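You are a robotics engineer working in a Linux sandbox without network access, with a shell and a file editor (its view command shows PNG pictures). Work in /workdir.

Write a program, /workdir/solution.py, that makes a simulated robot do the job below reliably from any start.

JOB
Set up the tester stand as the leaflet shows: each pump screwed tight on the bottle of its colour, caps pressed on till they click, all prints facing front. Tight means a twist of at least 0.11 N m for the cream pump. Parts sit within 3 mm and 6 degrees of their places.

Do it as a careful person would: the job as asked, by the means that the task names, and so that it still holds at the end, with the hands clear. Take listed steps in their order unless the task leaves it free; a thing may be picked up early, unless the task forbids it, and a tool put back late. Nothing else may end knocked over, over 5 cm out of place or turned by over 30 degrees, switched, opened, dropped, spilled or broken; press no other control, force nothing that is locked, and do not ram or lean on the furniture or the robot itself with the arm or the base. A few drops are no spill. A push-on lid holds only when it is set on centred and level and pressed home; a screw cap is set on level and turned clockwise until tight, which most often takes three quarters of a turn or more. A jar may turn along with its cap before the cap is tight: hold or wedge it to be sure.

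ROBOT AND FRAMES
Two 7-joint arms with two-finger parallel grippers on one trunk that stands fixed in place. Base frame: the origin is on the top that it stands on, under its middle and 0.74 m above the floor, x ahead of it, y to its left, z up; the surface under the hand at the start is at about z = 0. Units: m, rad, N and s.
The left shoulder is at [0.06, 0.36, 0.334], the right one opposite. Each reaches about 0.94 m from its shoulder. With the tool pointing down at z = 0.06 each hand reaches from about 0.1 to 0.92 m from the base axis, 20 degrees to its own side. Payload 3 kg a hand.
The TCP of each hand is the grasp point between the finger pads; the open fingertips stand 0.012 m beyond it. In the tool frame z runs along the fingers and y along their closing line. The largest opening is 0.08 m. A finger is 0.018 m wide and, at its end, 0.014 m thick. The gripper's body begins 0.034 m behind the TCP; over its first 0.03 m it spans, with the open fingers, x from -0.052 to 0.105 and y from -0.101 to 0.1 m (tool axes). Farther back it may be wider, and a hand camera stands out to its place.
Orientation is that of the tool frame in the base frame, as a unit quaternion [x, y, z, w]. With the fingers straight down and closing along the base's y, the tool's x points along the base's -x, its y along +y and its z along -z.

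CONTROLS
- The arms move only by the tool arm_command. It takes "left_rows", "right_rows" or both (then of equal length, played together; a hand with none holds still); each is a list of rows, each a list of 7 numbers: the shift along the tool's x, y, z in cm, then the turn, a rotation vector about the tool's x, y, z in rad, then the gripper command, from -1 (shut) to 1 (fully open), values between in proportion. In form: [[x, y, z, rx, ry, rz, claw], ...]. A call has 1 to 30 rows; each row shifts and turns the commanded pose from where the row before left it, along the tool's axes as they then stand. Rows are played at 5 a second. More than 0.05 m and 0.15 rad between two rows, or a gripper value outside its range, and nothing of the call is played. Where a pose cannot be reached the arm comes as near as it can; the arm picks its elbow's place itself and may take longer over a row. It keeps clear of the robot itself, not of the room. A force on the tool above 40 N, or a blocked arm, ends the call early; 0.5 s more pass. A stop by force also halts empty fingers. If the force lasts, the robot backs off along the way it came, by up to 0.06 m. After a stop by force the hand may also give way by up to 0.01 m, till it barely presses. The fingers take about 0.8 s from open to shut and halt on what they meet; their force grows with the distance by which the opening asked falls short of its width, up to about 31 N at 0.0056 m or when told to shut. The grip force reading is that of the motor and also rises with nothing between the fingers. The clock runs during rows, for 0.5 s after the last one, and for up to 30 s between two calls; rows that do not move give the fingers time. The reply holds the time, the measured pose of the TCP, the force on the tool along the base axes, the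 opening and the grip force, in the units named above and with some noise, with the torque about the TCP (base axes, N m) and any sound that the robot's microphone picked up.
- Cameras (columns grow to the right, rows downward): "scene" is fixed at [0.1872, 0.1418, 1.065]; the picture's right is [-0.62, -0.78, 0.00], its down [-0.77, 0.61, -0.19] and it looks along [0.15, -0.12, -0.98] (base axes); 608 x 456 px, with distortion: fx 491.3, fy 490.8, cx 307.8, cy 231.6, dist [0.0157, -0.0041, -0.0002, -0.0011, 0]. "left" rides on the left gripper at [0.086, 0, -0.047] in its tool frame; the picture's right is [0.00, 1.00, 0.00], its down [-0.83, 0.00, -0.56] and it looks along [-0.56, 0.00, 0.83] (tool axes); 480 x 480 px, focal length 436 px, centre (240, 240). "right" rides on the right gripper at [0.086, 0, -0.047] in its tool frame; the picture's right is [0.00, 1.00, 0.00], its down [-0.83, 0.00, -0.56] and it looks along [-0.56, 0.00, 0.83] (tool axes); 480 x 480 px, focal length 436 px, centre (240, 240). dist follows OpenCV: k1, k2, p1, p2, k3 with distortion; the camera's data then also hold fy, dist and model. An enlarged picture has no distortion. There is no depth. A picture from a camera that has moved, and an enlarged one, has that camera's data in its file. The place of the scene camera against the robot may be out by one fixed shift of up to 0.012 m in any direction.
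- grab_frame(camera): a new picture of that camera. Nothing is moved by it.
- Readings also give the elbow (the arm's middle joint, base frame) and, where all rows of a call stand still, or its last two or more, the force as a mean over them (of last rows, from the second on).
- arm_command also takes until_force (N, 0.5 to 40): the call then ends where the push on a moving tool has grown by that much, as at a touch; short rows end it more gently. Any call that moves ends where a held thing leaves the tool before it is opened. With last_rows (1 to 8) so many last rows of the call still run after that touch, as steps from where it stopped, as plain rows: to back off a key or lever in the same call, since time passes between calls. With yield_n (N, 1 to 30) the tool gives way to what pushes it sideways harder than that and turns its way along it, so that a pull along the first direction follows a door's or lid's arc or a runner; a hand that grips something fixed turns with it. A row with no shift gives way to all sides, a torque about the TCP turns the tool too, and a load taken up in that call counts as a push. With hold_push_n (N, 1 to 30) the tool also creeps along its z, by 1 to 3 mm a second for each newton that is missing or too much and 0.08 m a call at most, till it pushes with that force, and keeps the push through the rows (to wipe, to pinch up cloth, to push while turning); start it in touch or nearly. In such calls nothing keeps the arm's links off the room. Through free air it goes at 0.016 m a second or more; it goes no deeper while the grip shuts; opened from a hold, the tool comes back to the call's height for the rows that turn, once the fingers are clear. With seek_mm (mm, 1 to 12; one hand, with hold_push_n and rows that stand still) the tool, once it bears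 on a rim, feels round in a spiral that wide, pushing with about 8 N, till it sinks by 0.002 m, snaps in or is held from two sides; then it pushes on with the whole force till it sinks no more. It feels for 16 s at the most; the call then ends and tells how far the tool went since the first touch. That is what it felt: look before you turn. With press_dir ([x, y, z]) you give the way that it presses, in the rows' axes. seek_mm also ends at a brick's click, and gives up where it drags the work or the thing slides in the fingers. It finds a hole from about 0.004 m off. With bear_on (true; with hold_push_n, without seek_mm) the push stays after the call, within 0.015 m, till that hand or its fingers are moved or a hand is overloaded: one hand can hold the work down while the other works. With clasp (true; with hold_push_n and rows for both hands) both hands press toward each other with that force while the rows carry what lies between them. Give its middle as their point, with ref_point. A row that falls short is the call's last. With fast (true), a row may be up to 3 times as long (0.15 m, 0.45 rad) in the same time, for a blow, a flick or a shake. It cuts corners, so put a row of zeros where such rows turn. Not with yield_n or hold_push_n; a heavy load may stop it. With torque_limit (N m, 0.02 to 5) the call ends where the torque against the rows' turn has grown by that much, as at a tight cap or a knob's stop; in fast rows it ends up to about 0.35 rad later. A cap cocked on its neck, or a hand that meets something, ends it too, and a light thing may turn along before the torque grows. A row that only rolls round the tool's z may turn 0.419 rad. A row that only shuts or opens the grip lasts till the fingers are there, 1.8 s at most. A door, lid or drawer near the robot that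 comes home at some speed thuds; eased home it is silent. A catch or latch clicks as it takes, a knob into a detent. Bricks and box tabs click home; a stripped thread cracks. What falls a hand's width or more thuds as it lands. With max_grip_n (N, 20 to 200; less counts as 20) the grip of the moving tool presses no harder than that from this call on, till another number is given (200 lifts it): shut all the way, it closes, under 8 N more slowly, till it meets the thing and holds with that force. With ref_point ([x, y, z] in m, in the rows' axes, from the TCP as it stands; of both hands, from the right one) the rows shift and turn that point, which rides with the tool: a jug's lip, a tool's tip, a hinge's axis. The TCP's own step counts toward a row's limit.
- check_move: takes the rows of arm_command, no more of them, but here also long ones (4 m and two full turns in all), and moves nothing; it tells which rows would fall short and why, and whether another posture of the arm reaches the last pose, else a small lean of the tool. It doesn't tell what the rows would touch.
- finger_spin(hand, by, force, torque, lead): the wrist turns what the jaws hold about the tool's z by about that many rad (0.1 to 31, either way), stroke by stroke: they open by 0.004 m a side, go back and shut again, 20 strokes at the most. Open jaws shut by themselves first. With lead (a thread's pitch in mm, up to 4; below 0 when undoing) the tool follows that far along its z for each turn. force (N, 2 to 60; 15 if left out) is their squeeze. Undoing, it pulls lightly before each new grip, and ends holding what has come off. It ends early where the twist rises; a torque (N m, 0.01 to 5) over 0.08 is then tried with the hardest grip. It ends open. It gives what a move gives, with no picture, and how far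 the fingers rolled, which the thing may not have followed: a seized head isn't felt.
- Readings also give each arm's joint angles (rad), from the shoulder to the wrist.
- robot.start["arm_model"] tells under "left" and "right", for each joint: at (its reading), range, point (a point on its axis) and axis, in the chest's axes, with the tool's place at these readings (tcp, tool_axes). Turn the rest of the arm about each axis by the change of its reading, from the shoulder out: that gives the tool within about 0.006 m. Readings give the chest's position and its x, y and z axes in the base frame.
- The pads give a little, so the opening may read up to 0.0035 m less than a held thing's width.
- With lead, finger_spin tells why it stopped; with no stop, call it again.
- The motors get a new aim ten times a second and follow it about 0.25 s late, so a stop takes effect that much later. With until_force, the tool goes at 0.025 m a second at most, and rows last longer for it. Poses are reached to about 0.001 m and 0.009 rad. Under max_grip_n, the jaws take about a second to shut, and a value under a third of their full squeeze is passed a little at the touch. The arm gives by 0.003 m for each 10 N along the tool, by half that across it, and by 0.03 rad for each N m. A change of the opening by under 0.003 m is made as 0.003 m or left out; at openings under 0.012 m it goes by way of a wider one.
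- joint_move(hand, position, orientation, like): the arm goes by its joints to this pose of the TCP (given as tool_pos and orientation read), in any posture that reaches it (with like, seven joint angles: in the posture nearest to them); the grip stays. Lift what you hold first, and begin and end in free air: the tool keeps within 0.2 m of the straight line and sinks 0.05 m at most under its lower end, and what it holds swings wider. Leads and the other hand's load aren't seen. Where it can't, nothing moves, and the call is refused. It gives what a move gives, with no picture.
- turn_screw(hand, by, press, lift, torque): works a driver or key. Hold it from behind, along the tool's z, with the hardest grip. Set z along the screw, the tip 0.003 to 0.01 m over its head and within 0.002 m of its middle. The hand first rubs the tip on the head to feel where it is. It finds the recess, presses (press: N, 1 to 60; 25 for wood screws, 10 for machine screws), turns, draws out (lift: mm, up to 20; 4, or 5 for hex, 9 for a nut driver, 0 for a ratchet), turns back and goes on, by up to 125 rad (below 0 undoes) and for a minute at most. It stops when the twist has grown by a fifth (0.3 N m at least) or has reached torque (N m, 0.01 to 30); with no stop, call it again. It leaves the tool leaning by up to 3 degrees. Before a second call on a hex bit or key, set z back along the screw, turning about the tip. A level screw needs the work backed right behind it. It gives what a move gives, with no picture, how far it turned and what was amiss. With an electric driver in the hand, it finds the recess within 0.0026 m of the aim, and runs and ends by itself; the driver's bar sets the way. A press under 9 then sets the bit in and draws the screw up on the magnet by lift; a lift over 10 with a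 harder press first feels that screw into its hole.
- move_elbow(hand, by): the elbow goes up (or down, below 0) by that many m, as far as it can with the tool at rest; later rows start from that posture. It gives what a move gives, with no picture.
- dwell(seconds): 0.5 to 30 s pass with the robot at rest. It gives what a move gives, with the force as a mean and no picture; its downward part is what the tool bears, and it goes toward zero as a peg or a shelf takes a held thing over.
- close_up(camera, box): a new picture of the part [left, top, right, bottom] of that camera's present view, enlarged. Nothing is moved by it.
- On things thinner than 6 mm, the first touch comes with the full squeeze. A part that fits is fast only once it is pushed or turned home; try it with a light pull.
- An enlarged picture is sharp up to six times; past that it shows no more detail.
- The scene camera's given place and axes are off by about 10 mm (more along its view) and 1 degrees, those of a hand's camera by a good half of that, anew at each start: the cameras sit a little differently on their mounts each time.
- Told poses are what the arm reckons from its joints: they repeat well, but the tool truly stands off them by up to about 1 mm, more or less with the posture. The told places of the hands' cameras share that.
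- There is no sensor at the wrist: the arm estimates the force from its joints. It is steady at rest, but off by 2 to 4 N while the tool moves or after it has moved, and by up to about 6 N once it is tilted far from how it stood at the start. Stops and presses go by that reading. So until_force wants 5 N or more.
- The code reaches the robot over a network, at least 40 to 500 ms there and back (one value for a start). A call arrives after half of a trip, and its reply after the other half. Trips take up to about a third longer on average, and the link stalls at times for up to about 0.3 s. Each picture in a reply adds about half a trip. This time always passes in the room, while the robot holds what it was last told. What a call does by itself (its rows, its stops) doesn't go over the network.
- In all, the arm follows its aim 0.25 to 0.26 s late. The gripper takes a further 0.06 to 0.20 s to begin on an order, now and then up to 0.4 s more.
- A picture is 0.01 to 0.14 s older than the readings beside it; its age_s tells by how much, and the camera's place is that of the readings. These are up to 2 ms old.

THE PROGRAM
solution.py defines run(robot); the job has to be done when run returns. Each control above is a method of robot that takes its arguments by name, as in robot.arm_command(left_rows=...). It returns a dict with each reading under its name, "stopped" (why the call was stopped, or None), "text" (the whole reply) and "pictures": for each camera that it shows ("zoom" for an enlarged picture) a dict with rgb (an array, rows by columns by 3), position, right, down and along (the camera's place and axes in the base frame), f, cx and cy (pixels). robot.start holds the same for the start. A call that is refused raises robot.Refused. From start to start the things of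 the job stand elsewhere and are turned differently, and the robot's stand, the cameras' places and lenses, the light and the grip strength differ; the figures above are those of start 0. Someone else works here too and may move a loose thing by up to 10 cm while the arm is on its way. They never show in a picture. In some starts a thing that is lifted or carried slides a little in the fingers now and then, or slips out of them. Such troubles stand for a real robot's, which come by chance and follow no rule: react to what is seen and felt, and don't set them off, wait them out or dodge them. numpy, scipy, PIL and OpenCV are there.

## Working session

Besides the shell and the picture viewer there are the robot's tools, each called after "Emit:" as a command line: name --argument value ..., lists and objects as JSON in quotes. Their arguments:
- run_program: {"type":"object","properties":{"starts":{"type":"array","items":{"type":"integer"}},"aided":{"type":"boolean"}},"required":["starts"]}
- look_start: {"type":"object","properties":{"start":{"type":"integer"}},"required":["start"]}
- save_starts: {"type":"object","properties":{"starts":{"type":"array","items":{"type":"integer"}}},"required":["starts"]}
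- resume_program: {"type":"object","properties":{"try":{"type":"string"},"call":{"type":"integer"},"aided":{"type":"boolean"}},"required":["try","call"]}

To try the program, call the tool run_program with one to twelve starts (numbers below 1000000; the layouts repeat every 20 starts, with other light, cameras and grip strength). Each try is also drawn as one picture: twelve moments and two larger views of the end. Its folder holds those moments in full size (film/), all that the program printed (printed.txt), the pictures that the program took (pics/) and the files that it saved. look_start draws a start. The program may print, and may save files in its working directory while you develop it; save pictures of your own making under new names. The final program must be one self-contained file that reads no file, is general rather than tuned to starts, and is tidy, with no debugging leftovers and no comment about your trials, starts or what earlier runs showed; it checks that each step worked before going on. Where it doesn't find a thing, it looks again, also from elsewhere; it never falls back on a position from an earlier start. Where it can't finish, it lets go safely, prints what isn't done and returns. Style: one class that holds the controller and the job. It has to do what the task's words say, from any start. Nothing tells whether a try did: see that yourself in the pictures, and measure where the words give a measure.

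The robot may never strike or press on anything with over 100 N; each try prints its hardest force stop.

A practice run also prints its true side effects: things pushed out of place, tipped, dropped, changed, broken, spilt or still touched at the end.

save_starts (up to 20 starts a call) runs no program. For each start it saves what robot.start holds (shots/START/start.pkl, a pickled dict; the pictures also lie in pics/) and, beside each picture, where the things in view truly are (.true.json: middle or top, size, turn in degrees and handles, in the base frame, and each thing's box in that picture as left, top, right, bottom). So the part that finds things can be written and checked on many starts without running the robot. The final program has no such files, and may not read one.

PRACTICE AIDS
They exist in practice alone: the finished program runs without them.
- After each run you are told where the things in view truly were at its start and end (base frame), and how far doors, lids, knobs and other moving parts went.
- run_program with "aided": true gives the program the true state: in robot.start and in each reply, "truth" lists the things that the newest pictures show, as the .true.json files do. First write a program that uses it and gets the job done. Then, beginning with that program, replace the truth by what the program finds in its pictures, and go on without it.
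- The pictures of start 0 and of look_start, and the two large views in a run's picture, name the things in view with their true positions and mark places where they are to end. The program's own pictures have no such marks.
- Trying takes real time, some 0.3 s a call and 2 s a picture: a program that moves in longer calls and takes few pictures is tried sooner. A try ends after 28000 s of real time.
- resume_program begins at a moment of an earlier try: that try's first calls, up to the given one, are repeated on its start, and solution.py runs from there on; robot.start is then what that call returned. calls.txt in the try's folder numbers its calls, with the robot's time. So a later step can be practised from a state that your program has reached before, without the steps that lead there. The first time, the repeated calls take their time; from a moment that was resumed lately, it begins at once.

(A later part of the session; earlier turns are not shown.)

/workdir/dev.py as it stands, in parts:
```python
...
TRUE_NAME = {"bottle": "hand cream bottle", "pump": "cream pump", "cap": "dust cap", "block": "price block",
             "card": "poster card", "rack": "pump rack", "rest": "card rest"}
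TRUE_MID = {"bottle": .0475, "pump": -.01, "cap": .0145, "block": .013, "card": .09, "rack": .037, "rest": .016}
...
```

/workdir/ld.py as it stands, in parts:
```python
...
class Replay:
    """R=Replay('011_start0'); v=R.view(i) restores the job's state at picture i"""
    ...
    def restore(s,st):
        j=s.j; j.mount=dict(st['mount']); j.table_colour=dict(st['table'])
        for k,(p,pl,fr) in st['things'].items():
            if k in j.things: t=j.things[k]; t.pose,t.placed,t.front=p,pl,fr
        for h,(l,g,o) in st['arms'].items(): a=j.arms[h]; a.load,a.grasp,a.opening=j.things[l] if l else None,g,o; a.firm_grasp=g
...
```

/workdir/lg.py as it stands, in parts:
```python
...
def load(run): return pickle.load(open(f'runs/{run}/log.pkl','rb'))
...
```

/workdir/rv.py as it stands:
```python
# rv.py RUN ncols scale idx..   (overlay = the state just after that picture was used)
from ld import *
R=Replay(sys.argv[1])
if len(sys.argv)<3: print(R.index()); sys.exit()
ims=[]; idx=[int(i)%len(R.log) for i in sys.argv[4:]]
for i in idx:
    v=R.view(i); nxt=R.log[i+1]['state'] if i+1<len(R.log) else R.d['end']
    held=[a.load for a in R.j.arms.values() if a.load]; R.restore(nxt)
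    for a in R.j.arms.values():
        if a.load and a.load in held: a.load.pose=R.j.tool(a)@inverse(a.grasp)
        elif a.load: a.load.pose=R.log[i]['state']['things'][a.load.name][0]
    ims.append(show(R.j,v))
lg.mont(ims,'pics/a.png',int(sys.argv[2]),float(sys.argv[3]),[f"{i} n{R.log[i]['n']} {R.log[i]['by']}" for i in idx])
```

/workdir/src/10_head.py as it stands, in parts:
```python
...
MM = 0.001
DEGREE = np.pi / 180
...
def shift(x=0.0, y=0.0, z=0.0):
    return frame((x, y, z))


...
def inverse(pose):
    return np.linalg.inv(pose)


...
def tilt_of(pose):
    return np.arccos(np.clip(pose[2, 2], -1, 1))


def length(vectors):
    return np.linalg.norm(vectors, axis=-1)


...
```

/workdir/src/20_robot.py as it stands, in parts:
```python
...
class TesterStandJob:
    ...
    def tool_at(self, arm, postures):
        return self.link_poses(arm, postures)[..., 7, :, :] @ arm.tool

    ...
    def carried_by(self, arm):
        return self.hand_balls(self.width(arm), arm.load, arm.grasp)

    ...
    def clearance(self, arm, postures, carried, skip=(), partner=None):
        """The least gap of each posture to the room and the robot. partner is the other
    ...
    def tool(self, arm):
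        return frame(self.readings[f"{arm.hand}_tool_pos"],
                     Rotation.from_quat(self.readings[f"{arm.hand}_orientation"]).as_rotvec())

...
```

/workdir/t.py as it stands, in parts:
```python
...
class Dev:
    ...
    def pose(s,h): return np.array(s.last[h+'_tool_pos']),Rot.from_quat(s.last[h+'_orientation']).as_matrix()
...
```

```bash
cd /workdir; cat runs/017_start16/printed.txt; cat runs/017_start16/notes.txt; tail -3 runs/017_start16/moves.txt; ls runs/017_start16; cat > t15.py <<'E'
from ld import *
for run in sys.argv[1:]:
    try: R=Replay(run)
    except FileNotFoundError: continue
    j=R.j; seen=set()
    for c in R.d['calls']:
        if c['by']=='REFUSED' and c['control']=='joint_move':
            arm=j.arms[c['hand']]; key=tuple(np.round(c['k']['like'],1))+tuple(np.round(c['before'],1))
            if key in seen: continue
            seen.add(key); j.readings=c['reply']; R.restore(c['state'])
            Q=np.linspace(c['before'],c['k']['like'],9)
            print(run[4:],c['n'],c['hand'],np.round(c['before'],2),'->',np.round(c['k']['like'],2),np.round(c['reply'][c['hand']+'_tool_pos'],2),np.round(c['k']['position'],2),(j.clearance(arm,Q,j.carried_by(arm))/MM).round(), arm.load and arm.load.name)
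print(j.arms['left'].limits.T)
E
python t15.py $(ls runs | grep 017)
```

```text
39 64s p17 r joint swing<travel<take_turn<look_at<survey<prepare [0.1619, -0.181, 0.3526] F [-1.9, 2.2, 1.3] w 0.0799  
41 67s p18 r joint swing<travel<take_turn<look_at<survey<prepare [0.2187, -0.5224, 0.3528] F [-2.3, 2.2, 0.2] w 0.0799  
43 70s p19 r joint swing<travel<take_turn<look_at<survey<prepare [0.3922, -0.4196, 0.3528] F [-2.9, 0.1, 1.6] w 0.0799  
calls.txt
film
film.png
moves.txt
pics
printed.txt
solution.py
start11 66 left [ 0.1  -0.56 -0.16  2.64 -0.1   1.06  0.82] -> [-0.5  -0.98 -1.26  2.96 -1.15  1.05  0.87] [0.42 0.38 0.32] [0.09 0.65 0.16] [ 60.  60.  60.  60.  46.  22.  -4. -31. -58.] block
start11 67 left [-0.2  -0.77 -0.71  2.8  -0.62  1.05  0.84] -> [-0.5  -0.98 -1.26  2.96 -1.15  1.05  0.87] [0.26 0.63 0.27] [0.09 0.65 0.16] [ 46.  34.  22.   9.  -4. -17. -31. -45. -58.] block
start11 68 left [-0.37 -0.85 -0.96  2.88 -0.86  1.02  0.83] -> [-0.5  -0.98 -1.26  2.96 -1.15  1.05  0.87] [0.16 0.66 0.22] [0.09 0.65 0.16] [ -4. -11. -17. -24. -31. -37. -44. -51. -58.] block
start11 69 left [-0.42 -0.93 -1.12  2.92 -1.02  1.05  0.86] -> [-0.5  -0.98 -1.26  2.96 -1.15  1.05  0.87] [0.12 0.66 0.19] [0.09 0.65 0.16] [-31. -34. -37. -41. -44. -48. -51. -55. -58.] block
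start11 70 left [-0.47 -0.95 -1.19  2.94 -1.08  1.04  0.87] -> [-0.5  -0.98 -1.26  2.96 -1.15  1.05  0.87] [0.1  0.66 0.17] [0.09 0.65 0.16] [-44. -46. -48. -49. -51. -53. -55. -56. -58.] block
start11 70 left [-0.47 -0.95 -1.19  2.94 -1.08  1.04  0.87] -> [-0.48 -0.97 -1.22  2.95 -1.12  1.04  0.87] [0.1  0.66 0.17] [0.1  0.65 0.17] [-44. -45. -46. -47. -48. -49. -49. -50. -51.] block
start11 71 left [-0.47 -0.97 -1.21  2.94 -1.11  1.05  0.87] -> [-0.48 -0.97 -1.22  2.95 -1.12  1.04  0.87] [0.1  0.65 0.17] [0.1  0.65 0.17] [-48. -48. -49. -49. -50. -50. -50. -51. -51.] block
start11 71 left [-0.47 -0.97 -1.21  2.94 -1.11  1.05  0.87] -> [-0.5  -0.98 -1.26  2.96 -1.15  1.05  0.87] [0.1  0.65 0.17] [0.09 0.65 0.16] [-48. -49. -51. -52. -53. -54. -56. -57. -58.] block
start11 71 left [-0.47 -0.97 -1.21  2.94 -1.11  1.05  0.87] -> [-0.47 -0.97 -1.22  2.95 -1.12  1.05  0.87] [0.1  0.65 0.17] [0.1  0.65 0.17] [-48. -48. -49. -49. -49. -50. -50. -50. -51.] block
start17 335 right [-1.27  0.32  1.67  2.66  2.68 -0.46 -0.45] -> [ 0.02 -0.12  0.84  2.51  0.14  0.71  0.23] [ 0.32 -0.27  0.14] [ 0.36 -0.01  0.21] [-73. -83. -77. -62. -46. -32. -23. -15.  -3.] cap 1
start17 335 right [-1.27  0.32  1.67  2.66  2.68 -0.46 -0.45] -> [-0.63  0.1   1.26  2.59  1.41  0.13 -0.11] [ 0.32 -0.27  0.14] [ 0.47 -0.12  0.17] [-73. -80. -83. -81. -77. -70. -62. -54. -46.] cap 1
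start4 447 right [ 0.21 -0.32  0.09  2.72  1.54  0.06 -2.36] -> [ 1.35 -0.37 -0.64  2.63  2.74 -0.46 -1.33] [ 0.51 -0.3   0.28] [ 0.33 -0.18  0.23] [57. 50. 41. 35. 33. 31. 22. 14. 10.] block
start4 447 right [ 0.21 -0.32  0.09  2.72  1.54  0.06 -2.36] -> [ 0.78 -0.34 -0.27  2.68  2.14 -0.2  -1.84] [ 0.51 -0.3   0.28] [ 0.45 -0.25  0.26] [57. 55. 50. 45. 41. 38. 35. 34. 33.] block
start5 326 right [-1.28  0.31  1.68  2.67  2.7  -0.46 -1.74] -> [-0.41 -0.19  1.03  2.7   1.49  0.32 -1.47] [ 0.31 -0.27  0.14] [ 0.44 -0.14  0.18] [-74. -87. -93. -92. -85. -75. -62. -47. -31.] cap 1
start5 327 right [-0.78  0.08  1.28  2.66  2.19 -0.09 -1.73] -> [-0.41 -0.19  1.03  2.7   1.49  0.32 -1.47] [ 0.42 -0.25  0.13] [ 0.44 -0.14  0.18] [-86. -80. -74. -67. -60. -53. -45. -38. -31.] cap 1
start5 327 right [-0.78  0.08  1.28  2.66  2.19 -0.09 -1.73] -> [ 0.22 -0.1   0.64  2.51  0.09  0.71 -1.57] [ 0.42 -0.25  0.13] [ 0.36 -0.01  0.21] [-86. -72. -56. -42. -30. -22. -16. -11.  -3.] cap 1
start5 327 right [-0.78  0.08  1.28  2.66  2.19 -0.09 -1.73] -> [-0.28 -0.01  0.96  2.58  1.14  0.31 -1.65] [ 0.42 -0.25  0.13] [ 0.45 -0.07  0.18] [-86. -79. -72. -64. -56. -49. -42. -36. -30.] cap 1
start5 370 right [-1.27  0.32  1.69  2.67  2.68 -0.46 -1.72] -> [ 0.15 -0.3   0.59  2.7   0.26  0.71 -1.57] [ 0.31 -0.27  0.14] [ 0.36 -0.1   0.21] [-74. -91. -92. -82. -67. -52. -37. -22.  -3.] cap 2
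start5 370 right [-1.27  0.32  1.69  2.67  2.68 -0.46 -1.72] -> [-0.56  0.01  1.14  2.68  1.47  0.13 -1.64] [ 0.31 -0.27  0.14] [ 0.45 -0.18  0.15] [-74. -85. -91. -93. -92. -88. -82. -75. -67.] cap 2
start5 413 right [-1.28  0.31  1.68  2.67  2.7  -0.46 -1.74] -> [-0.1  -0.52  0.7   2.83  0.47  0.78 -1.65] [ 0.31 -0.27  0.14] [ 0.36 -0.18  0.21] [-74. -93. -94. -84. -70. -54. -39. -22.  -3.] cap 3
start5 413 right [-1.28  0.31  1.68  2.67  2.7  -0.46 -1.74] -> [-0.69 -0.1   1.19  2.75  1.59  0.16 -1.69] [ 0.31 -0.27  0.14] [ 0.44 -0.23  0.15] [-74. -86. -93. -95. -94. -90. -84. -77. -70.] cap 3
start9 40 left [ 2.13 -0.32  0.51  1.64  0.34  2.   -0.4 ] -> [ 1.28 -1.2   0.    2.3   0.    2.04  1.43] [-0.33  0.27  0.6 ] [0.1  0.24 0.57] [60. 60. 56. 28. 33. 46. 34. 29. 31.] None
start9 121 right [ 0.76 -0.3   0.26  2.75  0.13  0.68  1.69] -> [ 1.4  -1.12 -0.03  2.1  -0.09  1.39  1.83] [ 0.27 -0.04  0.21] [ 0.13 -0.14  0.74] [ 5. 60. 60. 60. 60. 60. 60. 60. 60.] None
start9 122 right [ 1.04 -0.72  0.15  2.42  0.05  1.04  1.74] -> [ 1.4  -1.12 -0.03  2.1  -0.09  1.39  1.83] [0.21 0.02 0.49] [ 0.13 -0.14  0.74] [60. 60. 60. 60. 60. 60. 60. 60. 60.] None
start9 149 left [ 2.04 -0.33  0.58  1.63  0.36  2.02 -0.42] -> [ 1.19 -1.2   0.19  2.18  0.7   2.31  0.06] [-0.34  0.27  0.6 ] [-0.11  0.27  0.6 ] [60. 60. 60. 60. 51. 60. 60. 60. 58.] pink bottle
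start9 150 left [ 1.62 -0.76  0.38  1.91  0.53  2.16 -0.18] -> [ 1.19 -1.2   0.19  2.18  0.7   2.31  0.06] [-0.19  0.22  0.62] [-0.11  0.27  0.6 ] [50. 54. 60. 60. 59. 58. 59. 60. 58.] pink bottle
start9 519 right [ 0.48 -0.32 -0.33  2.77  1.31  0.03 -0.41] -> [ 1.39 -0.37 -0.61  2.64  2.69 -0.46 -1.21] [ 0.5  -0.36  0.25] [ 0.32 -0.16  0.23] [11. 13. 13. 11.  8.  5.  4.  6. 10.] block
[[-2.8623 -1.7279 -2.8623  0.1047 -2.8623 -0.576  -3.6477]
 [ 2.8623  1.7279  2.8623  3.0369  2.8623  3.1241  2.0769]]cat: runs/017_start16/notes.txt: No such file or directory
```

```bash
cd /workdir; dmesg 2>/dev/null | tail -3; cat > t15.py <<'E'
from ld import *
rows=[]
for run in sys.argv[1:]:
    try: R=Replay(run)
    except FileNotFoundError: continue
    j=R.j; seen=set(); j.floor=0
    for c in R.d['calls']:
        if c['control']=='joint_move':
            arm=j.arms[c['hand']]; key=tuple(np.round(c['k']['like'],1))+tuple(np.round(c['before'],1))
            if key in seen: continue
            seen.add(key); j.readings=c['reply']; ref=c['by']=='REFUSED'
            R.restore(c['state'] if ref else R.log[min(c['p'],len(R.log)-1)]['state'])
            Q=np.linspace(c['before'],c['k']['like'],17); T=j.tool_at(arm,Q); P=T[:,:3,3]
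            dev=length(P-np.linspace(P[0],P[-1],17)).max(); sink=min(P[0,2],P[-1,2])-P[:,2].min()
            tilt=np.arccos(-T[:,2,2])/DEGREE; cross=Q[0,5]*Q[-1,5]<0.02
            gap=j.clearance(arm,Q,j.carried_by(arm)).min()/MM
            got='' if ref else np.round(abs(np.array(c['reply'][c['hand']+'_joint angles'])-c['k']['like']).max(),2)
            if ref or cross or (got and got>.12): print('REF' if ref else 'ok ',run[9:],c['n'],c['hand'][0],np.round(Q[0],1),np.round(Q[-1],1),f'dev {dev:.2f} sink {sink:.2f} tilt {tilt[0]:.0f} {tilt.max():.0f} {tilt[-1]:.0f} gap {gap:.0f}', arm.load and arm.load.kind,got)
E
python t15.py $(ls runs | grep 017)
```

```text
REF 11 66 l [ 0.1 -0.6 -0.2  2.6 -0.1  1.1  0.8] [-0.5 -1.  -1.3  3.  -1.2  1.   0.9] dev 0.11 sink 0.00 tilt 0 4 0 gap 28 block 
REF 11 67 l [-0.2 -0.8 -0.7  2.8 -0.6  1.1  0.8] [-0.5 -1.  -1.3  3.  -1.2  1.   0.9] dev 0.03 sink 0.00 tilt 3 3 0 gap 28 block 
REF 11 68 l [-0.4 -0.9 -1.   2.9 -0.9  1.   0.8] [-0.5 -1.  -1.3  3.  -1.2  1.   0.9] dev 0.01 sink 0.00 tilt 2 2 0 gap 28 block 
REF 11 69 l [-0.4 -0.9 -1.1  2.9 -1.   1.   0.9] [-0.5 -1.  -1.3  3.  -1.2  1.   0.9] dev 0.00 sink 0.00 tilt 1 1 0 gap 28 block 
REF 11 70 l [-0.5 -1.  -1.2  2.9 -1.1  1.   0.9] [-0.5 -1.  -1.3  3.  -1.2  1.   0.9] dev 0.00 sink 0.00 tilt 1 1 0 gap 28 block 
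REF 11 70 l [-0.5 -1.  -1.2  2.9 -1.1  1.   0.9] [-0.5 -1.  -1.2  2.9 -1.1  1.   0.9] dev 0.00 sink 0.00 tilt 1 1 0 gap 32 block 
REF 11 71 l [-0.5 -1.  -1.2  2.9 -1.1  1.1  0.9] [-0.5 -1.  -1.2  2.9 -1.1  1.   0.9] dev 0.00 sink 0.00 tilt 1 1 0 gap 32 block 
REF 11 71 l [-0.5 -1.  -1.2  2.9 -1.1  1.1  0.9] [-0.5 -1.  -1.3  3.  -1.2  1.   0.9] dev 0.00 sink 0.00 tilt 1 1 0 gap 28 block 
REF 11 71 l [-0.5 -1.  -1.2  2.9 -1.1  1.1  0.9] [-0.5 -1.  -1.2  2.9 -1.1  1.1  0.9] dev 0.00 sink 0.00 tilt 1 1 1 gap 33 block 
ok  14 19 l [-0.6 -0.3  0.1  2.3 -0.1  1.1 -0.7] [ 0.5  0.   0.2  2.1 -0.2  1.  -1.4] dev 0.09 sink 0.00 tilt 7 9 9 gap 36 None 0.21
ok  14 105 l [-0.6 -0.3  0.1  2.7  0.1  0.7 -1.3] [ 0.8 -0.   0.1  2.5  0.   0.7  0.9] dev 0.09 sink 0.00 tilt 0 0 0 gap 36 bottle 0.16
ok  14 123 r [-0.3 -0.2  0.2  2.3 -0.   1.  -1.3] [ 1.   0.1  0.3  2.3 -0.   0.8 -2.6] dev 0.13 sink 0.00 tilt 3 3 1 gap 45 None 0.13
ok  14 125 r [ 0.9  0.1  0.4  2.3 -0.   0.8 -2.6] [ 0.5  0.   0.8  2.4 -0.   0.7 -2.6] dev 0.00 sink 0.00 tilt 1 1 0 gap 58 None 0.36
ok  14 248 r [ 1.  -0.2 -0.2  2.7 -0.3  0.2  0.4] [ 0.2 -0.   0.6  2.5  0.   0.7 -3. ] dev 0.02 sink 0.00 tilt 25 25 0 gap 39 None 0.34
ok  14 470 l [ 0.9  0.1  0.   2.2 -0.   0.7 -2.7] [ 0.8  0.   0.5  2.6 -0.   0.6 -0.2] dev 0.01 sink 0.00 tilt 0 1 0 gap 34 None 0.31
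ok  15 98 r [ 0.6 -0.4 -0.2  2.9 -0.1  0.7 -1. ] [ 2.1  0.  -1.1  2.4  0.   0.7 -2.2] dev 0.01 sink 0.01 tilt 0 6 0 gap 60 None 0.19
ok  17 321 r [ 0.3 -0.4  0.2  2.9  0.1  0.6 -0. ] [ 0.3 -0.7  1.   2.9  0.  -0.2 -0.2] dev 0.05 sink 0.00 tilt 0 57 57 gap 43 None 0.06
REF 17 335 r [-1.3  0.3  1.7  2.7  2.7 -0.5 -0.4] [ 0.  -0.1  0.8  2.5  0.1  0.7  0.2] dev 0.13 sink 0.01 tilt 9 31 0 gap 26 cap 
REF 17 335 r [-1.3  0.3  1.7  2.7  2.7 -0.5 -0.4] [-0.6  0.1  1.3  2.6  1.4  0.1 -0.1] dev 0.06 sink 0.01 tilt 9 31 31 gap 26 cap 
ok  17 337 r [-0.9  0.2  1.4  2.6  2.1 -0.2 -0.3] [-0.6  0.1  1.3  2.6  1.4  0.1 -0.1] dev 0.01 sink 0.00 tilt 24 31 31 gap 26 cap 0.05
ok  18 71 r [ 0.1 -0.3  0.6  2.7  0.3  0.7 -2.7] [ 0.8  0.1  0.2  2.3 -0.   0.7 -0.4] dev 0.01 sink 0.00 tilt 0 2 1 gap 60 None 0.16
ok  19 19 l [-0.6 -0.3  0.1  2.3 -0.1  1.1 -0.7] [ 0.5  0.   0.3  2.1 -0.2  1.  -1.4] dev 0.09 sink 0.00 tilt 7 9 9 gap 37 None 0.18
ok  4 74 r [-0.1  0.6  1.4  2.4 -0.6  1.8 -0.7] [-0.4  1.4  2.6  2.4 -1.2  2.2 -1.5] dev 0.08 sink 0.00 tilt 57 57 32 gap 49 None 0.24
REF 4 447 r [ 0.2 -0.3  0.1  2.7  1.5  0.1 -2.4] [ 1.4 -0.4 -0.6  2.6  2.7 -0.5 -1.3] dev 0.04 sink 0.00 tilt 42 43 22 gap 60 block 
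REF 4 447 r [ 0.2 -0.3  0.1  2.7  1.5  0.1 -2.4] [ 0.8 -0.3 -0.3  2.7  2.1 -0.2 -1.8] dev 0.01 sink 0.00 tilt 42 43 40 gap 60 block 
ok  4 448 r [ 0.2 -0.3  0.1  2.7  1.5  0.1 -2.4] [ 0.5 -0.3 -0.1  2.7  1.8 -0.1 -2.1] dev 0.00 sink 0.00 tilt 42 43 43 gap 60 block 0.08
ok  4 449 r [ 0.4 -0.3 -0.   2.7  1.8 -0.  -2. ] [ 0.8 -0.3 -0.3  2.7  2.1 -0.2 -1.8] dev 0.00 sink 0.00 tilt 43 43 40 gap 60 block 0.1
ok  4 465 r [ 1.8 -0.3 -1.   2.8  2.1 -0.3 -0.6] [ 1.8 -0.3 -0.7  2.5  1.   0.4  0.3] dev 0.07 sink 0.00 tilt 20 48 47 gap 27 None 0.07
ok  5 45 r [-0.2 -0.5  0.1  2.4 -0.   1.5 -0.2] [ 1.1  0.  -0.   2.5  0.   0.7 -1.8] dev 0.09 sink 0.00 tilt 19 19 1 gap 60 None 0.2
ok  5 72 r [ 0.4 -0.1  0.5  2.5  0.1  0.7 -2.3] [ 0.3  0.   0.9  2.4 -0.   0.7 -0.2] dev 0.01 sink 0.00 tilt 0 1 1 gap 60 None 0.22
ok  5 314 r [ 0.  -0.1  0.7  2.7  1.6  0.2 -0.7] [-0.8  0.2  1.   2.8  2.3 -0.3 -0.8] dev 0.05 sink 0.00 tilt 29 29 0 gap 24 None 0.02
REF 5 326 r [-1.3  0.3  1.7  2.7  2.7 -0.5 -1.7] [-0.4 -0.2  1.   2.7  1.5  0.3 -1.5] dev 0.07 sink 0.02 tilt 9 30 30 gap 31 cap 
REF 5 327 r [-0.8  0.1  1.3  2.7  2.2 -0.1 -1.7] [-0.4 -0.2  1.   2.7  1.5  0.3 -1.5] dev 0.02 sink 0.00 tilt 23 31 30 gap 31 cap 
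REF 5 327 r [-0.8  0.1  1.3  2.7  2.2 -0.1 -1.7] [ 0.2 -0.1  0.6  2.5  0.1  0.7 -1.6] dev 0.08 sink 0.00 tilt 23 31 0 gap 22 cap 
REF 5 327 r [-0.8  0.1  1.3  2.7  2.2 -0.1 -1.7] [-0.3 -0.   1.   2.6  1.1  0.3 -1.6] dev 0.03 sink 0.00 tilt 23 31 29 gap 22 cap 
ok  5 328 r [-0.8  0.1  1.3  2.7  2.2 -0.1 -1.7] [-0.5  0.   1.1  2.6  1.7  0.1 -1.7] dev 0.01 sink 0.00 tilt 23 31 31 gap 22 cap 0.03
ok  5 329 r [-0.5  0.   1.1  2.6  1.6  0.1 -1.7] [-0.3 -0.   1.   2.6  1.1  0.3 -1.6] dev 0.01 sink 0.00 tilt 30 31 29 gap 21 cap 0.16
ok  5 357 r [ 0.2 -0.1  0.6  2.5  0.1  0.7 -1.6] [-0.8  0.1  1.3  2.7  2.2 -0.1 -1.7] dev 0.08 sink 0.00 tilt 0 31 23 gap 22 None 0.01
REF 5 370 r [-1.3  0.3  1.7  2.7  2.7 -0.5 -1.7] [ 0.2 -0.3  0.6  2.7  0.3  0.7 -1.6] dev 0.12 sink 0.02 tilt 9 26 0 gap 33 cap 
REF 5 370 r [-1.3  0.3  1.7  2.7  2.7 -0.5 -1.7] [-0.6  0.   1.1  2.7  1.5  0.1 -1.6] dev 0.05 sink 0.02 tilt 9 26 26 gap 32 cap 
ok  5 372 r [-0.9  0.2  1.4  2.7  2.  -0.2 -1.6] [-0.6  0.   1.1  2.7  1.5  0.1 -1.6] dev 0.01 sink 0.00 tilt 20 26 26 gap 33 cap 0.02
ok  5 399 r [ 0.2 -0.3  0.5  2.7  0.2  0.7 -1.5] [-1.3  0.3  1.7  2.7  2.7 -0.5 -1.7] dev 0.12 sink 0.02 tilt 0 26 9 gap 32 None 0.0
REF 5 413 r [-1.3  0.3  1.7  2.7  2.7 -0.5 -1.7] [-0.1 -0.5  0.7  2.8  0.5  0.8 -1.6] dev 0.11 sink 0.02 tilt 8 25 0 gap 29 cap 
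REF 5 413 r [-1.3  0.3  1.7  2.7  2.7 -0.5 -1.7] [-0.7 -0.1  1.2  2.8  1.6  0.2 -1.7] dev 0.04 sink 0.02 tilt 8 25 25 gap 29 cap 
ok  5 415 r [-0.9  0.1  1.4  2.7  2.2 -0.2 -1.8] [-0.7 -0.1  1.2  2.8  1.6  0.2 -1.7] dev 0.01 sink 0.00 tilt 19 25 25 gap 29 cap 0.07
REF 9 40 l [ 2.1 -0.3  0.5  1.6  0.3  2.  -0.4] [ 1.3 -1.2  0.   2.3  0.   2.   1.4] dev 0.10 sink 0.00 tilt 16 16 0 gap 25 None 
ok  9 54 r [0.1 0.1 0.1 1.9 0.  1.5 0.2] [ 2.1  0.1 -0.9  2.6 -1.2  0.8 -0.8] dev 0.06 sink 0.00 tilt 19 45 45 gap 20 None 0.14
ok  9 78 r [-0.1 -0.1  0.4  2.5  0.9  0.7  1.3] [-0.6  0.   0.1  2.5  0.1  1.1  0.2] dev 0.05 sink 0.00 tilt 30 30 30 gap 50 block 0.13
REF 9 121 r [ 0.8 -0.3  0.3  2.8  0.1  0.7  1.7] [ 1.4 -1.1 -0.   2.1 -0.1  1.4  1.8] dev 0.11 sink 0.00 tilt 0 44 44 gap 60 None 
REF 9 122 r [ 1.  -0.7  0.1  2.4  0.1  1.   1.7] [ 1.4 -1.1 -0.   2.1 -0.1  1.4  1.8] dev 0.03 sink 0.00 tilt 23 44 44 gap 60 None 
REF 9 149 l [ 2.  -0.3  0.6  1.6  0.4  2.  -0.4] [ 1.2 -1.2  0.2  2.2  0.7  2.3  0.1] dev 0.06 sink 0.00 tilt 16 24 24 gap 51 bottle 
REF 9 150 l [ 1.6 -0.8  0.4  1.9  0.5  2.2 -0.2] [ 1.2 -1.2  0.2  2.2  0.7  2.3  0.1] dev 0.01 sink 0.00 tilt 17 24 24 gap 50 bottle 
ok  9 519 r [-0.5 -0.3 -0.   2.9 -0.   0.5  0.3] [ 0.5 -0.3 -0.3  2.8  1.3  0.  -0.4] dev 0.04 sink 0.00 tilt 0 39 39 gap 60 block 0.03
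REF 9 519 r [ 0.5 -0.3 -0.3  2.8  1.3  0.  -0.4] [ 1.4 -0.4 -0.6  2.6  2.7 -0.5 -1.2] dev 0.04 sink 0.00 tilt 39 40 22 gap 55 block 
ok  9 520 r [ 0.5 -0.3 -0.3  2.8  1.3  0.  -0.4] [ 0.9 -0.3 -0.5  2.7  2.  -0.2 -0.8] dev 0.01 sink 0.00 tilt 39 40 37 gap 60 block 0.08
ok  9 537 r [ 1.9 -0.4 -0.9  2.8  2.  -0.4 -0.4] [ 1.9 -0.3 -0.7  2.5  0.9  0.4  0. ] dev 0.06 sink 0.00 tilt 20 47 46 gap 25 None 0.01/workdir/t15.py:15: RuntimeWarning: invalid value encountered in arccos
  tilt=np.arccos(-T[:,2,2])/DEGREE; cross=Q[0,5]*Q[-1,5]<0.02
```

```bash
cd /workdir; grep -E "grip|lift" runs/017_start11/moves.txt | head -12 | cut -c1-200; echo; grep -E "grip|lift" runs/017_start19/moves.txt | head -8| cut -c1-200; for s in 4 5 9 12 13 14 15 17 18; do echo $s $(grep "set_fingers<grip" runs/017_start$s/moves.txt | sed 's/.* w //' | tr '\n' ' '); done
```

```text
50 91s p22 l arm_c glide<grip<take<relocate<free_block<attempt<a [0.4285, 0.3798, 0.0264] F [-0.4, -0.8, 2.1] w 0.0801  
51 92s p22 l arm_c glide<settle<grip<take<relocate<free_block<at [0.426, 0.3797, 0.0254] F [0.3, 0.4, 0.8] w 0.0801  
52 93s p22 l arm_c glide<settle<grip<take<relocate<free_block<at [0.4275, 0.3798, 0.0265] F [-1.1, -0.6, 0.9] w 0.0801  
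53 94s p22 l arm_c glide<settle<grip<take<relocate<free_block<at [0.4267, 0.3788, 0.0252] F [-0.7, -0.5, 0.5] w 0.0801  
54 96s p22 l arm_c set_fingers<grip<take<relocate<free_block<att [0.4257, 0.3812, 0.0254] F [-3.9, 5.0, 1.9] w 0.0249  
62 137s p24 l arm_c glide<grip<take<relocate<free_block<attempt<a [0.4266, 0.3836, 0.0257] F [1.3, -1.7, 1.9] w 0.0801  
63 138s p24 l arm_c set_fingers<grip<take<relocate<free_block<att [0.4266, 0.384, 0.0256] F [0.7, 1.0, 1.7] w 0.0193  
64 140s p24 l arm_c glide<lift<take<relocate<free_block<attempt<a [0.4265, 0.3834, 0.0556] F [-0.3, -0.9, -1.5] w 0.0193  
65 142s p24 l arm_c glide<lift<take<relocate<free_block<attempt<a [0.4252, 0.3843, 0.1606] F [1.0, -1.5, -0.9] w 0.0193  

58 126s p24 r arm_c glide<grip<take<install<attempt<attempt<work< [0.2118, 0.3115, 0.1117] F [-1.8, 0.8, 0.3] w 0.054  
59 126s p24 r arm_c glide<settle<grip<take<install<attempt<attemp [0.212, 0.3114, 0.1118] F [-1.8, 0.9, 0.4] w 0.054  
60 128s p24 r arm_c glide<settle<grip<take<install<attempt<attemp [0.212, 0.3114, 0.1117] F [-1.8, 0.9, 0.4] w 0.054  
61 129s p24 r arm_c glide<settle<grip<take<install<attempt<attemp [0.2119, 0.3114, 0.1117] F [-1.9, 0.8, 0.4] w 0.054  
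62 130s p24 r arm_c set_fingers<grip<take<install<attempt<attempt [0.2119, 0.3114, 0.1117] F [-1.7, 0.9, 0.3] w 0.0  
70 164s p26 r arm_c glide<grip<take<install<attempt<attempt<work< [0.2128, 0.3113, 0.1127] F [-1.5, 1.1, 0.2] w 0.0543  
71 164s p26 r arm_c glide<settle<grip<take<install<attempt<attemp [0.2129, 0.3113, 0.1128] F [-1.6, 1.0, 0.1] w 0.0543  
72 166s p26 r arm_c glide<settle<grip<take<install<attempt<attemp [0.2129, 0.3113, 0.1128] F [-1.5, 1.0, 0.1] w 0.0543  
4 0.0426 0.0426 0.031 0.027 0.027 0.027 0.0267 0.027 0.027 0.0191 0.0038
5 0.0425 0.031 0.031 0.0269 0.0266 0.0269 0.0269 0.0262 0.0262 0.0192 0.0036
9 0.0194 0.0311 0.0429 0.0311 0.0267 0.027 0.0273 0.027 0.027 0.027 0.0192 0.0038
12 0.0425
13 0.0425 0.0425 0.0425 0.0266 0.027 0.027 0.027 0.027 0.0263
14 0.0423 0.0423 0.0423 0.0423 0.0266 0.0269 0.0269 0.0262 0.0269 0.0269 0.0192 0.0038
15 0.0425 0.031 0.031 0.0271 0.0268 0.0269 0.0269
17 0.0425 0.0308 0.0425 0.0265 0.0269 0.0273 0.0269 0.0265 0.0265 0.0191 0.0035
18 0.0428 0.0313 0.0313 0.027 0.027 0.0273 0.027 0.0267
```

```bash
cd /workdir; tail -22 runs/017_start13/notes.txt | cut -c1-200; python rv.py 017_start13 | tr ' ' '\n' | tail -22 | tr '\n' ' '; grep -n "" runs/017_start13/moves.txt | tail -62 | head -30 | cut -c1-170
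```

```text
[442 914s p89]    load 88 cap 3  [ 0.1 -0.6  0.1] [ 0. -0.  0.] err [-9.5  2.9  3.3] tilt 0.3/41 base [-0.2  2.1]
[445 917s p89] STOP arm_command stopped in row 3 (right hand): it sank and bears again, or is held from two sides; the commanded pose is now the measured one
[445 917s p89] SEEK stopped in row 3 (right hand): it sank and bears again, or is held from two sides; the commanded pose is now the measured one {'time': 922.2, 'the right tool went since the first t
[445 922s p89] SETBACK the cap 3 stopped 14 mm short of its seat
[449 927s p90]    load 89 cap 3  [ 0.1 -0.8  0.1] [ 0. -0.  0.] err [-8.5  3.2  3.3] tilt 0.1/41 base [-0.7  2. ]
[451 930s p91]    load 90 cap 3  [ 0.2 -0.8  0.2] [ 0. -0.  0.] err [-8.7  3.1  2.6] tilt 0.3/41 base [-0.6  1.9]
[453 932s p91] STOP arm_command stopped in row 3 (right hand): it sank and bears again, or is held from two sides; the commanded pose is now the measured one
[453 932s p91] SEEK stopped in row 3 (right hand): it sank and bears again, or is held from two sides; the commanded pose is now the measured one {'time': 936.6, 'the right tool went since the first t
[453 937s p91] SETBACK the cap 3 stopped 14 mm short of its seat
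[457 942s p92]    load 91 cap 3  [-0.1 -0.8 -0.1] [ 0. -0.  0.] err [-8.9  3.1  2.6] tilt 0.3/41 base [-0.6  2.2]
[459 944s p93]    load 92 cap 3  [ 0.  -0.9  0. ] [ 0. -0.  0.] err [-8.9  3.   2.9] tilt 0.4/41 base [-0.5  2. ]
[462 947s p93] STOP arm_command stopped in row 3 (right hand): it sank and bears again, or is held from two sides; the commanded pose is now the measured one
[462 947s p93] SEEK stopped in row 3 (right hand): it sank and bears again, or is held from two sides; the commanded pose is now the measured one {'time': 952.3, 'the right tool went since the first t
[462 952s p93] SETBACK the cap 3 stopped 14 mm short of its seat
[466 957s p94]    load 93 cap 3  [ 0.2 -1.   0.1] [0. 0. 0.] err [-8.9  3.4  2.3] tilt 0.5/41 base [-0.7  2.4]
[468 960s p95]    load 94 cap 3  [ 0.6 -0.1  0.5] [-0.  0. -0.] err [-7.6  2.7  2.3] tilt 0.2/38 base [-0.6  1.5]
[470 962s p95] STOP arm_command stopped in row 3 (right hand): it sank and bears again, or is held from two sides; the commanded pose is now the measured one
[470 962s p95] SEEK stopped in row 3 (right hand): it sank and bears again, or is held from two sides; the commanded pose is now the measured one {'time': 967.5, 'the right tool went since the first t
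[470 968s p95] SETBACK the cap 3 stopped 14 mm short of its seat
[471 970s p95] FAILED install cap 3 right err [-6.1  0.1 52.7] tilt 0.6/38
[471 970s p95] LEFT ['a cap on the orange pump', 'the price block in its slot', 'the card in its slot']
[471 970s p95] real 1201s cpu 77s pictures 95
73:358r:let_go<install 74:360r:let_go<install 75:376r:take<install 76:378r:take<install 77:387r:measure_load<measure_load 78:389r:measure_load<measure_load 79:394r:let_go<install 80:396r:let_go<install 81:413r:take<install 82:415r:take<install 83:425r:measure_load<measure_load 84:427l:look_at<side_view 85:432r:measure_load<measure_load 86:434r:measure_load<measure_load 87:440r:measure_load<measure_load 88:442r:measure_load<measure_load 89:449r:measure_load<measure_load 90:451r:measure_load<measure_load 91:457r:measure_load<measure_load 92:459r:measure_load<measure_load 93:466r:measure_load<measure_load 94:468r:measure_load<measure_load 315:395 843s p80 r arm_c glide<rise<let_go<install<attempt<attempt<wor [0.3952, -0.1679, 0.2102] F [0.1, 1.0, -0.9] w 0.0429  
316:397 844s p81 r arm_c set_fingers<press_home<install<attempt<attemp [0.3952, -0.1679, 0.2099] F [0.1, 1.1, -0.9] w 0.0  
317:398 846s p81 r arm_c glide<press_home<install<attempt<attempt<work [0.3961, -0.169, 0.1738] F [-0.6, 0.9, -0.7] w 0.0  
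318:399 848s p81 r arm_c glide<press_home<install<attempt<attempt<work [0.396, -0.1687, 0.1555] F [-0.8, 2.2, -0.4] w 0.0  
319:400 848s p81 r arm_c press_home<install<attempt<attempt<work<run<< [0.3958, -0.1686, 0.1544] F [-0.3, 2.3, -0.8] w 0.0  
320:401 849s p81 r arm_c press_home<install<attempt<attempt<work<run<< [0.3959, -0.1685, 0.1541] F [-0.4, 2.2, 1.6] w 0.0  
321:402 850s p81 r arm_c press_home<install<attempt<attempt<work<run<< [0.3959, -0.1685, 0.154] F [-0.5, 1.9, 2.4] w 0.0  
322:403 851s p81 r arm_c press_home<install<attempt<attempt<work<run<< [0.3956, -0.1682, 0.154] F [0.5, 1.4, 4.3] w 0.0  
323:404 852s p81 r arm_c press_home<install<attempt<attempt<work<run<< [0.396, -0.1682, 0.1541] F [-1.0, 0.8, 7.0] w 0.0  
324:405 853s p81 r arm_c press_home<install<attempt<attempt<work<run<< [0.3959, -0.1685, 0.154] F [-0.1, 1.6, 8.8] w 0.0  
325:406 854s p81 r arm_c press_home<install<attempt<attempt<work<run<< [0.3962, -0.1684, 0.1539] F [-1.8, 0.7, 12.6] w 0.0  
326:407 855s p81 r arm_c press_home<install<attempt<attempt<work<run<< [0.3964, -0.1681, 0.1539] F [-1.8, 0.2, 14.7] w 0.0  
327:408 856s p81 r arm_c press_home<install<attempt<attempt<work<run<< [0.3964, -0.1685, 0.1538] F [-2.1, 0.1, 17.1] w 0.0  
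328:409 857s p81 r arm_c press_home<install<attempt<attempt<work<run<< [0.3968, -0.1678, 0.1528] F [-1.8, 0.0, 18.3] w 0.0  snap
329:410 858s p81 r arm_c glide<rise<press_home<install<attempt<attempt [0.3958, -0.1687, 0.2061] F [-0.7, 1.2, 0.7] w 0.0  
330:411 864s p81 r joint swing<travel<take_turn<take<install<attempt<a [0.5667, -0.4366, 0.1552] F [-0.4, 2.2, -0.5] w 0.0  
331:412 866s p81 r arm_c set_fingers<take<install<attempt<attempt<work [0.5668, -0.4377, 0.1551] F [-0.7, 1.9, -1.0] w 0.0488  
332:414 869s p82 r arm_c glide<take<install<attempt<attempt<work<run<< [0.566, -0.4374, 0.0539] F [-1.9, 0.9, 0.7] w 0.0488  
333:416 872s p83 r arm_c glide<grip<take<install<attempt<attempt<work< [0.5658, -0.4376, 0.0211] F [-0.1, 1.1, -1.0] w 0.0488  
334:417 873s p83 r arm_c glide<settle<grip<take<install<attempt<attemp [0.5657, -0.4376, 0.0194] F [-0.2, 2.0, -0.8] w 0.0488  
335:418 874s p83 r arm_c glide<settle<grip<take<install<attempt<attemp [0.5665, -0.4375, 0.0195] F [-0.6, 2.4, -0.5] w 0.0488  
336:419 875s p83 r arm_c glide<settle<grip<take<install<attempt<attemp [0.5669, -0.4374, 0.0206] F [-1.2, 2.2, -0.3] w 0.0488  
337:420 876s p83 r arm_c set_fingers<grip<take<install<attempt<attempt [0.567, -0.4374, 0.0205] F [-1.4, 2.0, -0.3] w 0.0263  
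338:421 878s p83 r arm_c glide<lift<take<install<attempt<attempt<work< [0.5661, -0.4376, 0.0501] F [-0.8, 2.0, -0.4] w 0.0263  
339:422 880s p83 r arm_c glide<lift<take<install<attempt<attempt<work< [0.5668, -0.4377, 0.1559] F [-1.1, 1.9, -1.8] w 0.0263  
340:423 883s p83 r joint swing<travel<take_turn<hover<set_in<install<a [0.4563, -0.2286, 0.2112] F [-0.2, 1.8, -1.3] w 0.0263  
341:424 884s p83 r arm_c glide<hover<set_in<install<attempt<attempt<wo [0.4565, -0.2298, 0.2121] F [-0.5, 1.1, -1.2] w 0.0263  
342:426 888s p84 l joint swing<travel<take_turn<look_at<side_view<meas [0.5052, -0.123, 0.296] F [0.8, -0.4, 0.2] w 0.0544  
343:428 890s p85 r arm_c glide<rise<hover<set_in<install<attempt<attem [0.4571, -0.2301, 0.2119] F [0.1, 0.8, -0.6] w 0.0263  
344:429 894s p85 l joint swing<travel<take_turn<hover<set_in<install<a [0.2212, 0.3599, 0.5473] F [0.4, -0.3, -1.3] w 0.0544  
```

```bash
cd /workdir; grep "cap 3" runs/017_start13/notes.txt | head -4 | cut -c1-200;  python rv.py 017_start13 3 1 79 83 84 85 86 88
```

```text
[427 888s p85]    load 84 cap 3 SLID [-12.3  -0.1   4.7] [-0.2 40.4 -0.1] err [-7.9 -4.7 -3.6] tilt 40.0/1 base [0.2 1.4]
[432 898s p86]    load 85 cap 3  [ 0.4 -0.4  0.3] [ 0. -0.  0.] err [-8.8  3.5  2.9] tilt 0.1/41 base [-0.6  1.2]
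[434 900s p87]    load 86 cap 3  [ 0.1 -1.1  0.1] [-0.  0. -0.] err [-8.7  3.1  2.7] tilt 0.1/41 base [-0.3  1.7]
[436 906s p87] SETBACK the cap 3 stopped 14 mm short of its seat
```

View /workdir/pics/a.png

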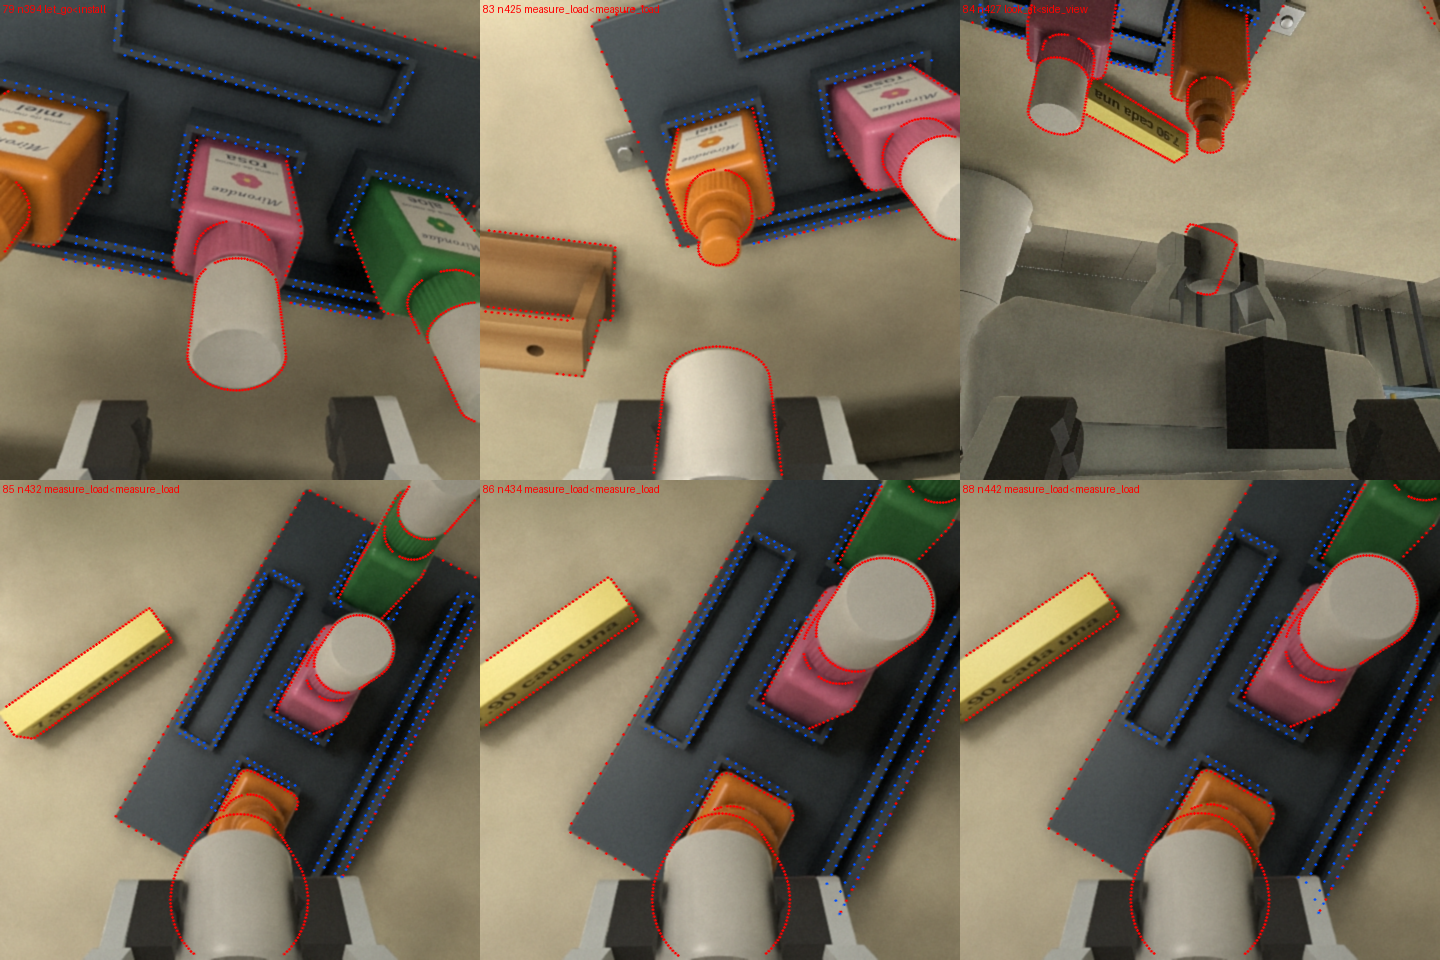

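```bash
cd /workdir; cat > t16.py <<'E'
# true in-hand offsets from the first grasp, at each measure_load picture
from ld import *
for run in sys.argv[1:]:
    try: R=Replay(run)
    except FileNotFoundError: continue
    j=R.j; g0=None; out={}; key=None
    for i,e in enumerate(R.log):
        R.restore(e['state']); j.readings=e['readings']
        held=[a for a in j.arms.values() if a.load]
        if not held: g0=None; continue
        a=held[0]; th=a.load
        if g0 is None: g0=a.grasp; key=(th.name,i)
        T=j.tool(a); pose=T@inverse(g0); mid=(pose@shift(z=TRUE_MID[th.kind]))[:3,3]
        c=[t for t in e['truth'] if t['name']==TRUE_NAME[th.kind] and length(mid-t['centre'])<.03]
        if not c or not e['by'].startswith('measure_load'): continue
        t=c[0]; d=(t['centre']-mid)@T[:3,:3]/MM
        out.setdefault(key,[]).append((d,t['tilt']-tilt_of(pose)/DEGREE,i))
    for k,v in out.items():
        if max(length(d[[0,2]]) for d,t,i in v)>1.7 or max(abs(t) for d,t,i in v)>1.6: print(run[4:],k,' '.join(f"{i}:{d.round(1)}{t:+.0f}°" for d,t,i in v[:5]))
E
python t16.py $(ls runs | grep -E "01[567]"); grep -c SLID runs/017*/notes.txt | tr '\n' ' '; grep SLID runs/017*/notes.txt | grep -v card | cut -c9-170
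```

```text
start3 ('block', 95) 95:[-2.1 -0.2 -1. ]-0° 97:[-1.5 -1.4 -0.8]+0°
start4 ('card', 102) 102:[ 1.   0.9 -1.6]-0° 104:[ 1.4  0.9 -2.3]-0°
start4 ('card', 111) 111:[ 5.   0.7 -3.3]-0° 113:[ 4.7  0.9 -4. ]-0° 115:[ 4.4  1.2 -3.5]-0°
start4 ('card', 122) 122:[ 3.8  0.5 -3.5]+1° 124:[ 3.9  0.7 -3.3]+1° 126:[ 3.4  1.2 -3.6]-0°
start6 ('orange bottle', 36) 36:[-2.2 -0.2  0.1]+1° 37:[-1.8  0.4 -0.2]-0°
start6 ('orange pump', 60) 60:[-1.5  0.  -0.8]-0° 61:[-1.7 -0.5 -0.5]-0°
start7 ('block', 21) 21:[2.2 0.6 0.1]+1°
start7 ('cap 3', 87) 87:[-3.1  0.9  0.7]-0° 89:[-2.7 -0.2  0.7]+0°
start7 ('block', 99) 99:[-0.   1.3 -0. ]+140° 100:[-0.2  0.7  0.7]+140°
start9 ('block', 38) 38:[ 6.7 -0.2  5.7]-0°
start13 ('cap 3', 83) 83:[-1.2 -0.4  0.1]+1° 85:[-1.1 -0.7 -0.7]+0° 86:[-0.6  0.3 -0.5]+0° 87:[-1.   0.2 -1. ]+0° 88:[-1.5  0.2 -0.4]+1°
start14 ('card', 172) 172:[-18.7  -0.4  -0.7]-0° 174:[-19.    0.3  -0.4]-0° 176:[-18.7  -0.8   0.1]+0° 178:[-18.5  -0.8  -0. ]-0° 180:[-18.    0.1  -0.2]+0°
start4 ('block', 87) 87:[-0.4 -0.2  3.4]-0° 88:[ 0.3 -0.3  3.4]-0°
start4 ('card', 94) 94:[2.  1.3 0.3]-0° 96:[ 2.7  0.9 -0.3]-0°
start9 ('block', 26) 26:[14.2  1.6  7.6]-0°
runs/017_start11/notes.txt:0 runs/017_start12/notes.txt:0 runs/017_start13/notes.txt:2 runs/017_start14/notes.txt:10 runs/017_start15/notes.txt:0 runs/017_start17/notes.txt:2 runs/017_start18/notes.txt:2 runs/017_start19/notes.txt:0 runs/017_start4/notes.txt:3 runs/017_start5/notes.txt:2 runs/017_start9/notes.txt:2 _start13/notes.txt:[129 246s p39]    load 38 orange bottle SLID [ 0.3  0.  -0.5] [-0.4 -0.5 -0.1] err [ 0.5  0.8 -0.2] yaw -0.1 tilt 0.7/0 base [-0.3 -0.1]
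_start13/notes.txt:[427 888s p85]    load 84 cap 3 SLID [-12.3  -0.1   4.7] [-0.2 40.4 -0.1] err [-7.9 -4.7 -3.6] tilt 40.0/1 base [0.2 1.4]
_start14/notes.txt:[82 136s p29]    load 28 green bottle SLID [0.7 0.3 0.2] [ 0.3 -0.7  0.2] err [0.9 0.7 0.4] yaw -0.0 tilt 0.8/1 base [-0.1  0.3]
_start14/notes.txt:[143 230s p44]    load 43 orange bottle SLID [ 0.1  0.3 -0.2] [ 0.1 -0.4 -0. ] err [ 1.1 -0.1  0.2] yaw -0.4 tilt 0.4/0 base [-0.2  0.3]
_start18/notes.txt:[339 674s p71]    load 70 cap 1 SLID [ 1.  -0.2 -0.3] [ 0.2 -1.7  0.1] err [ 0.3  0.5 -0.1] tilt 1.6/0 base [0.8 0.4]
_start18/notes.txt:[342 677s p73]    load 72 cap 1 SLID [0.3 0.4 0.1] [ 0.2 -0.1  0. ] err [ 0.3 -0.  -0.2] tilt 0.3/1 base [1.3 0.2]
_start4/notes.txt:[62 122s p25]    load 24 green bottle SLID [-0.9  0.1 -0.1] [-0.2 -0.4 -0.1] err [-0.1  0.1 -0.1] yaw 0.2 tilt 0.5/0 base [-0.  -0.1]
```

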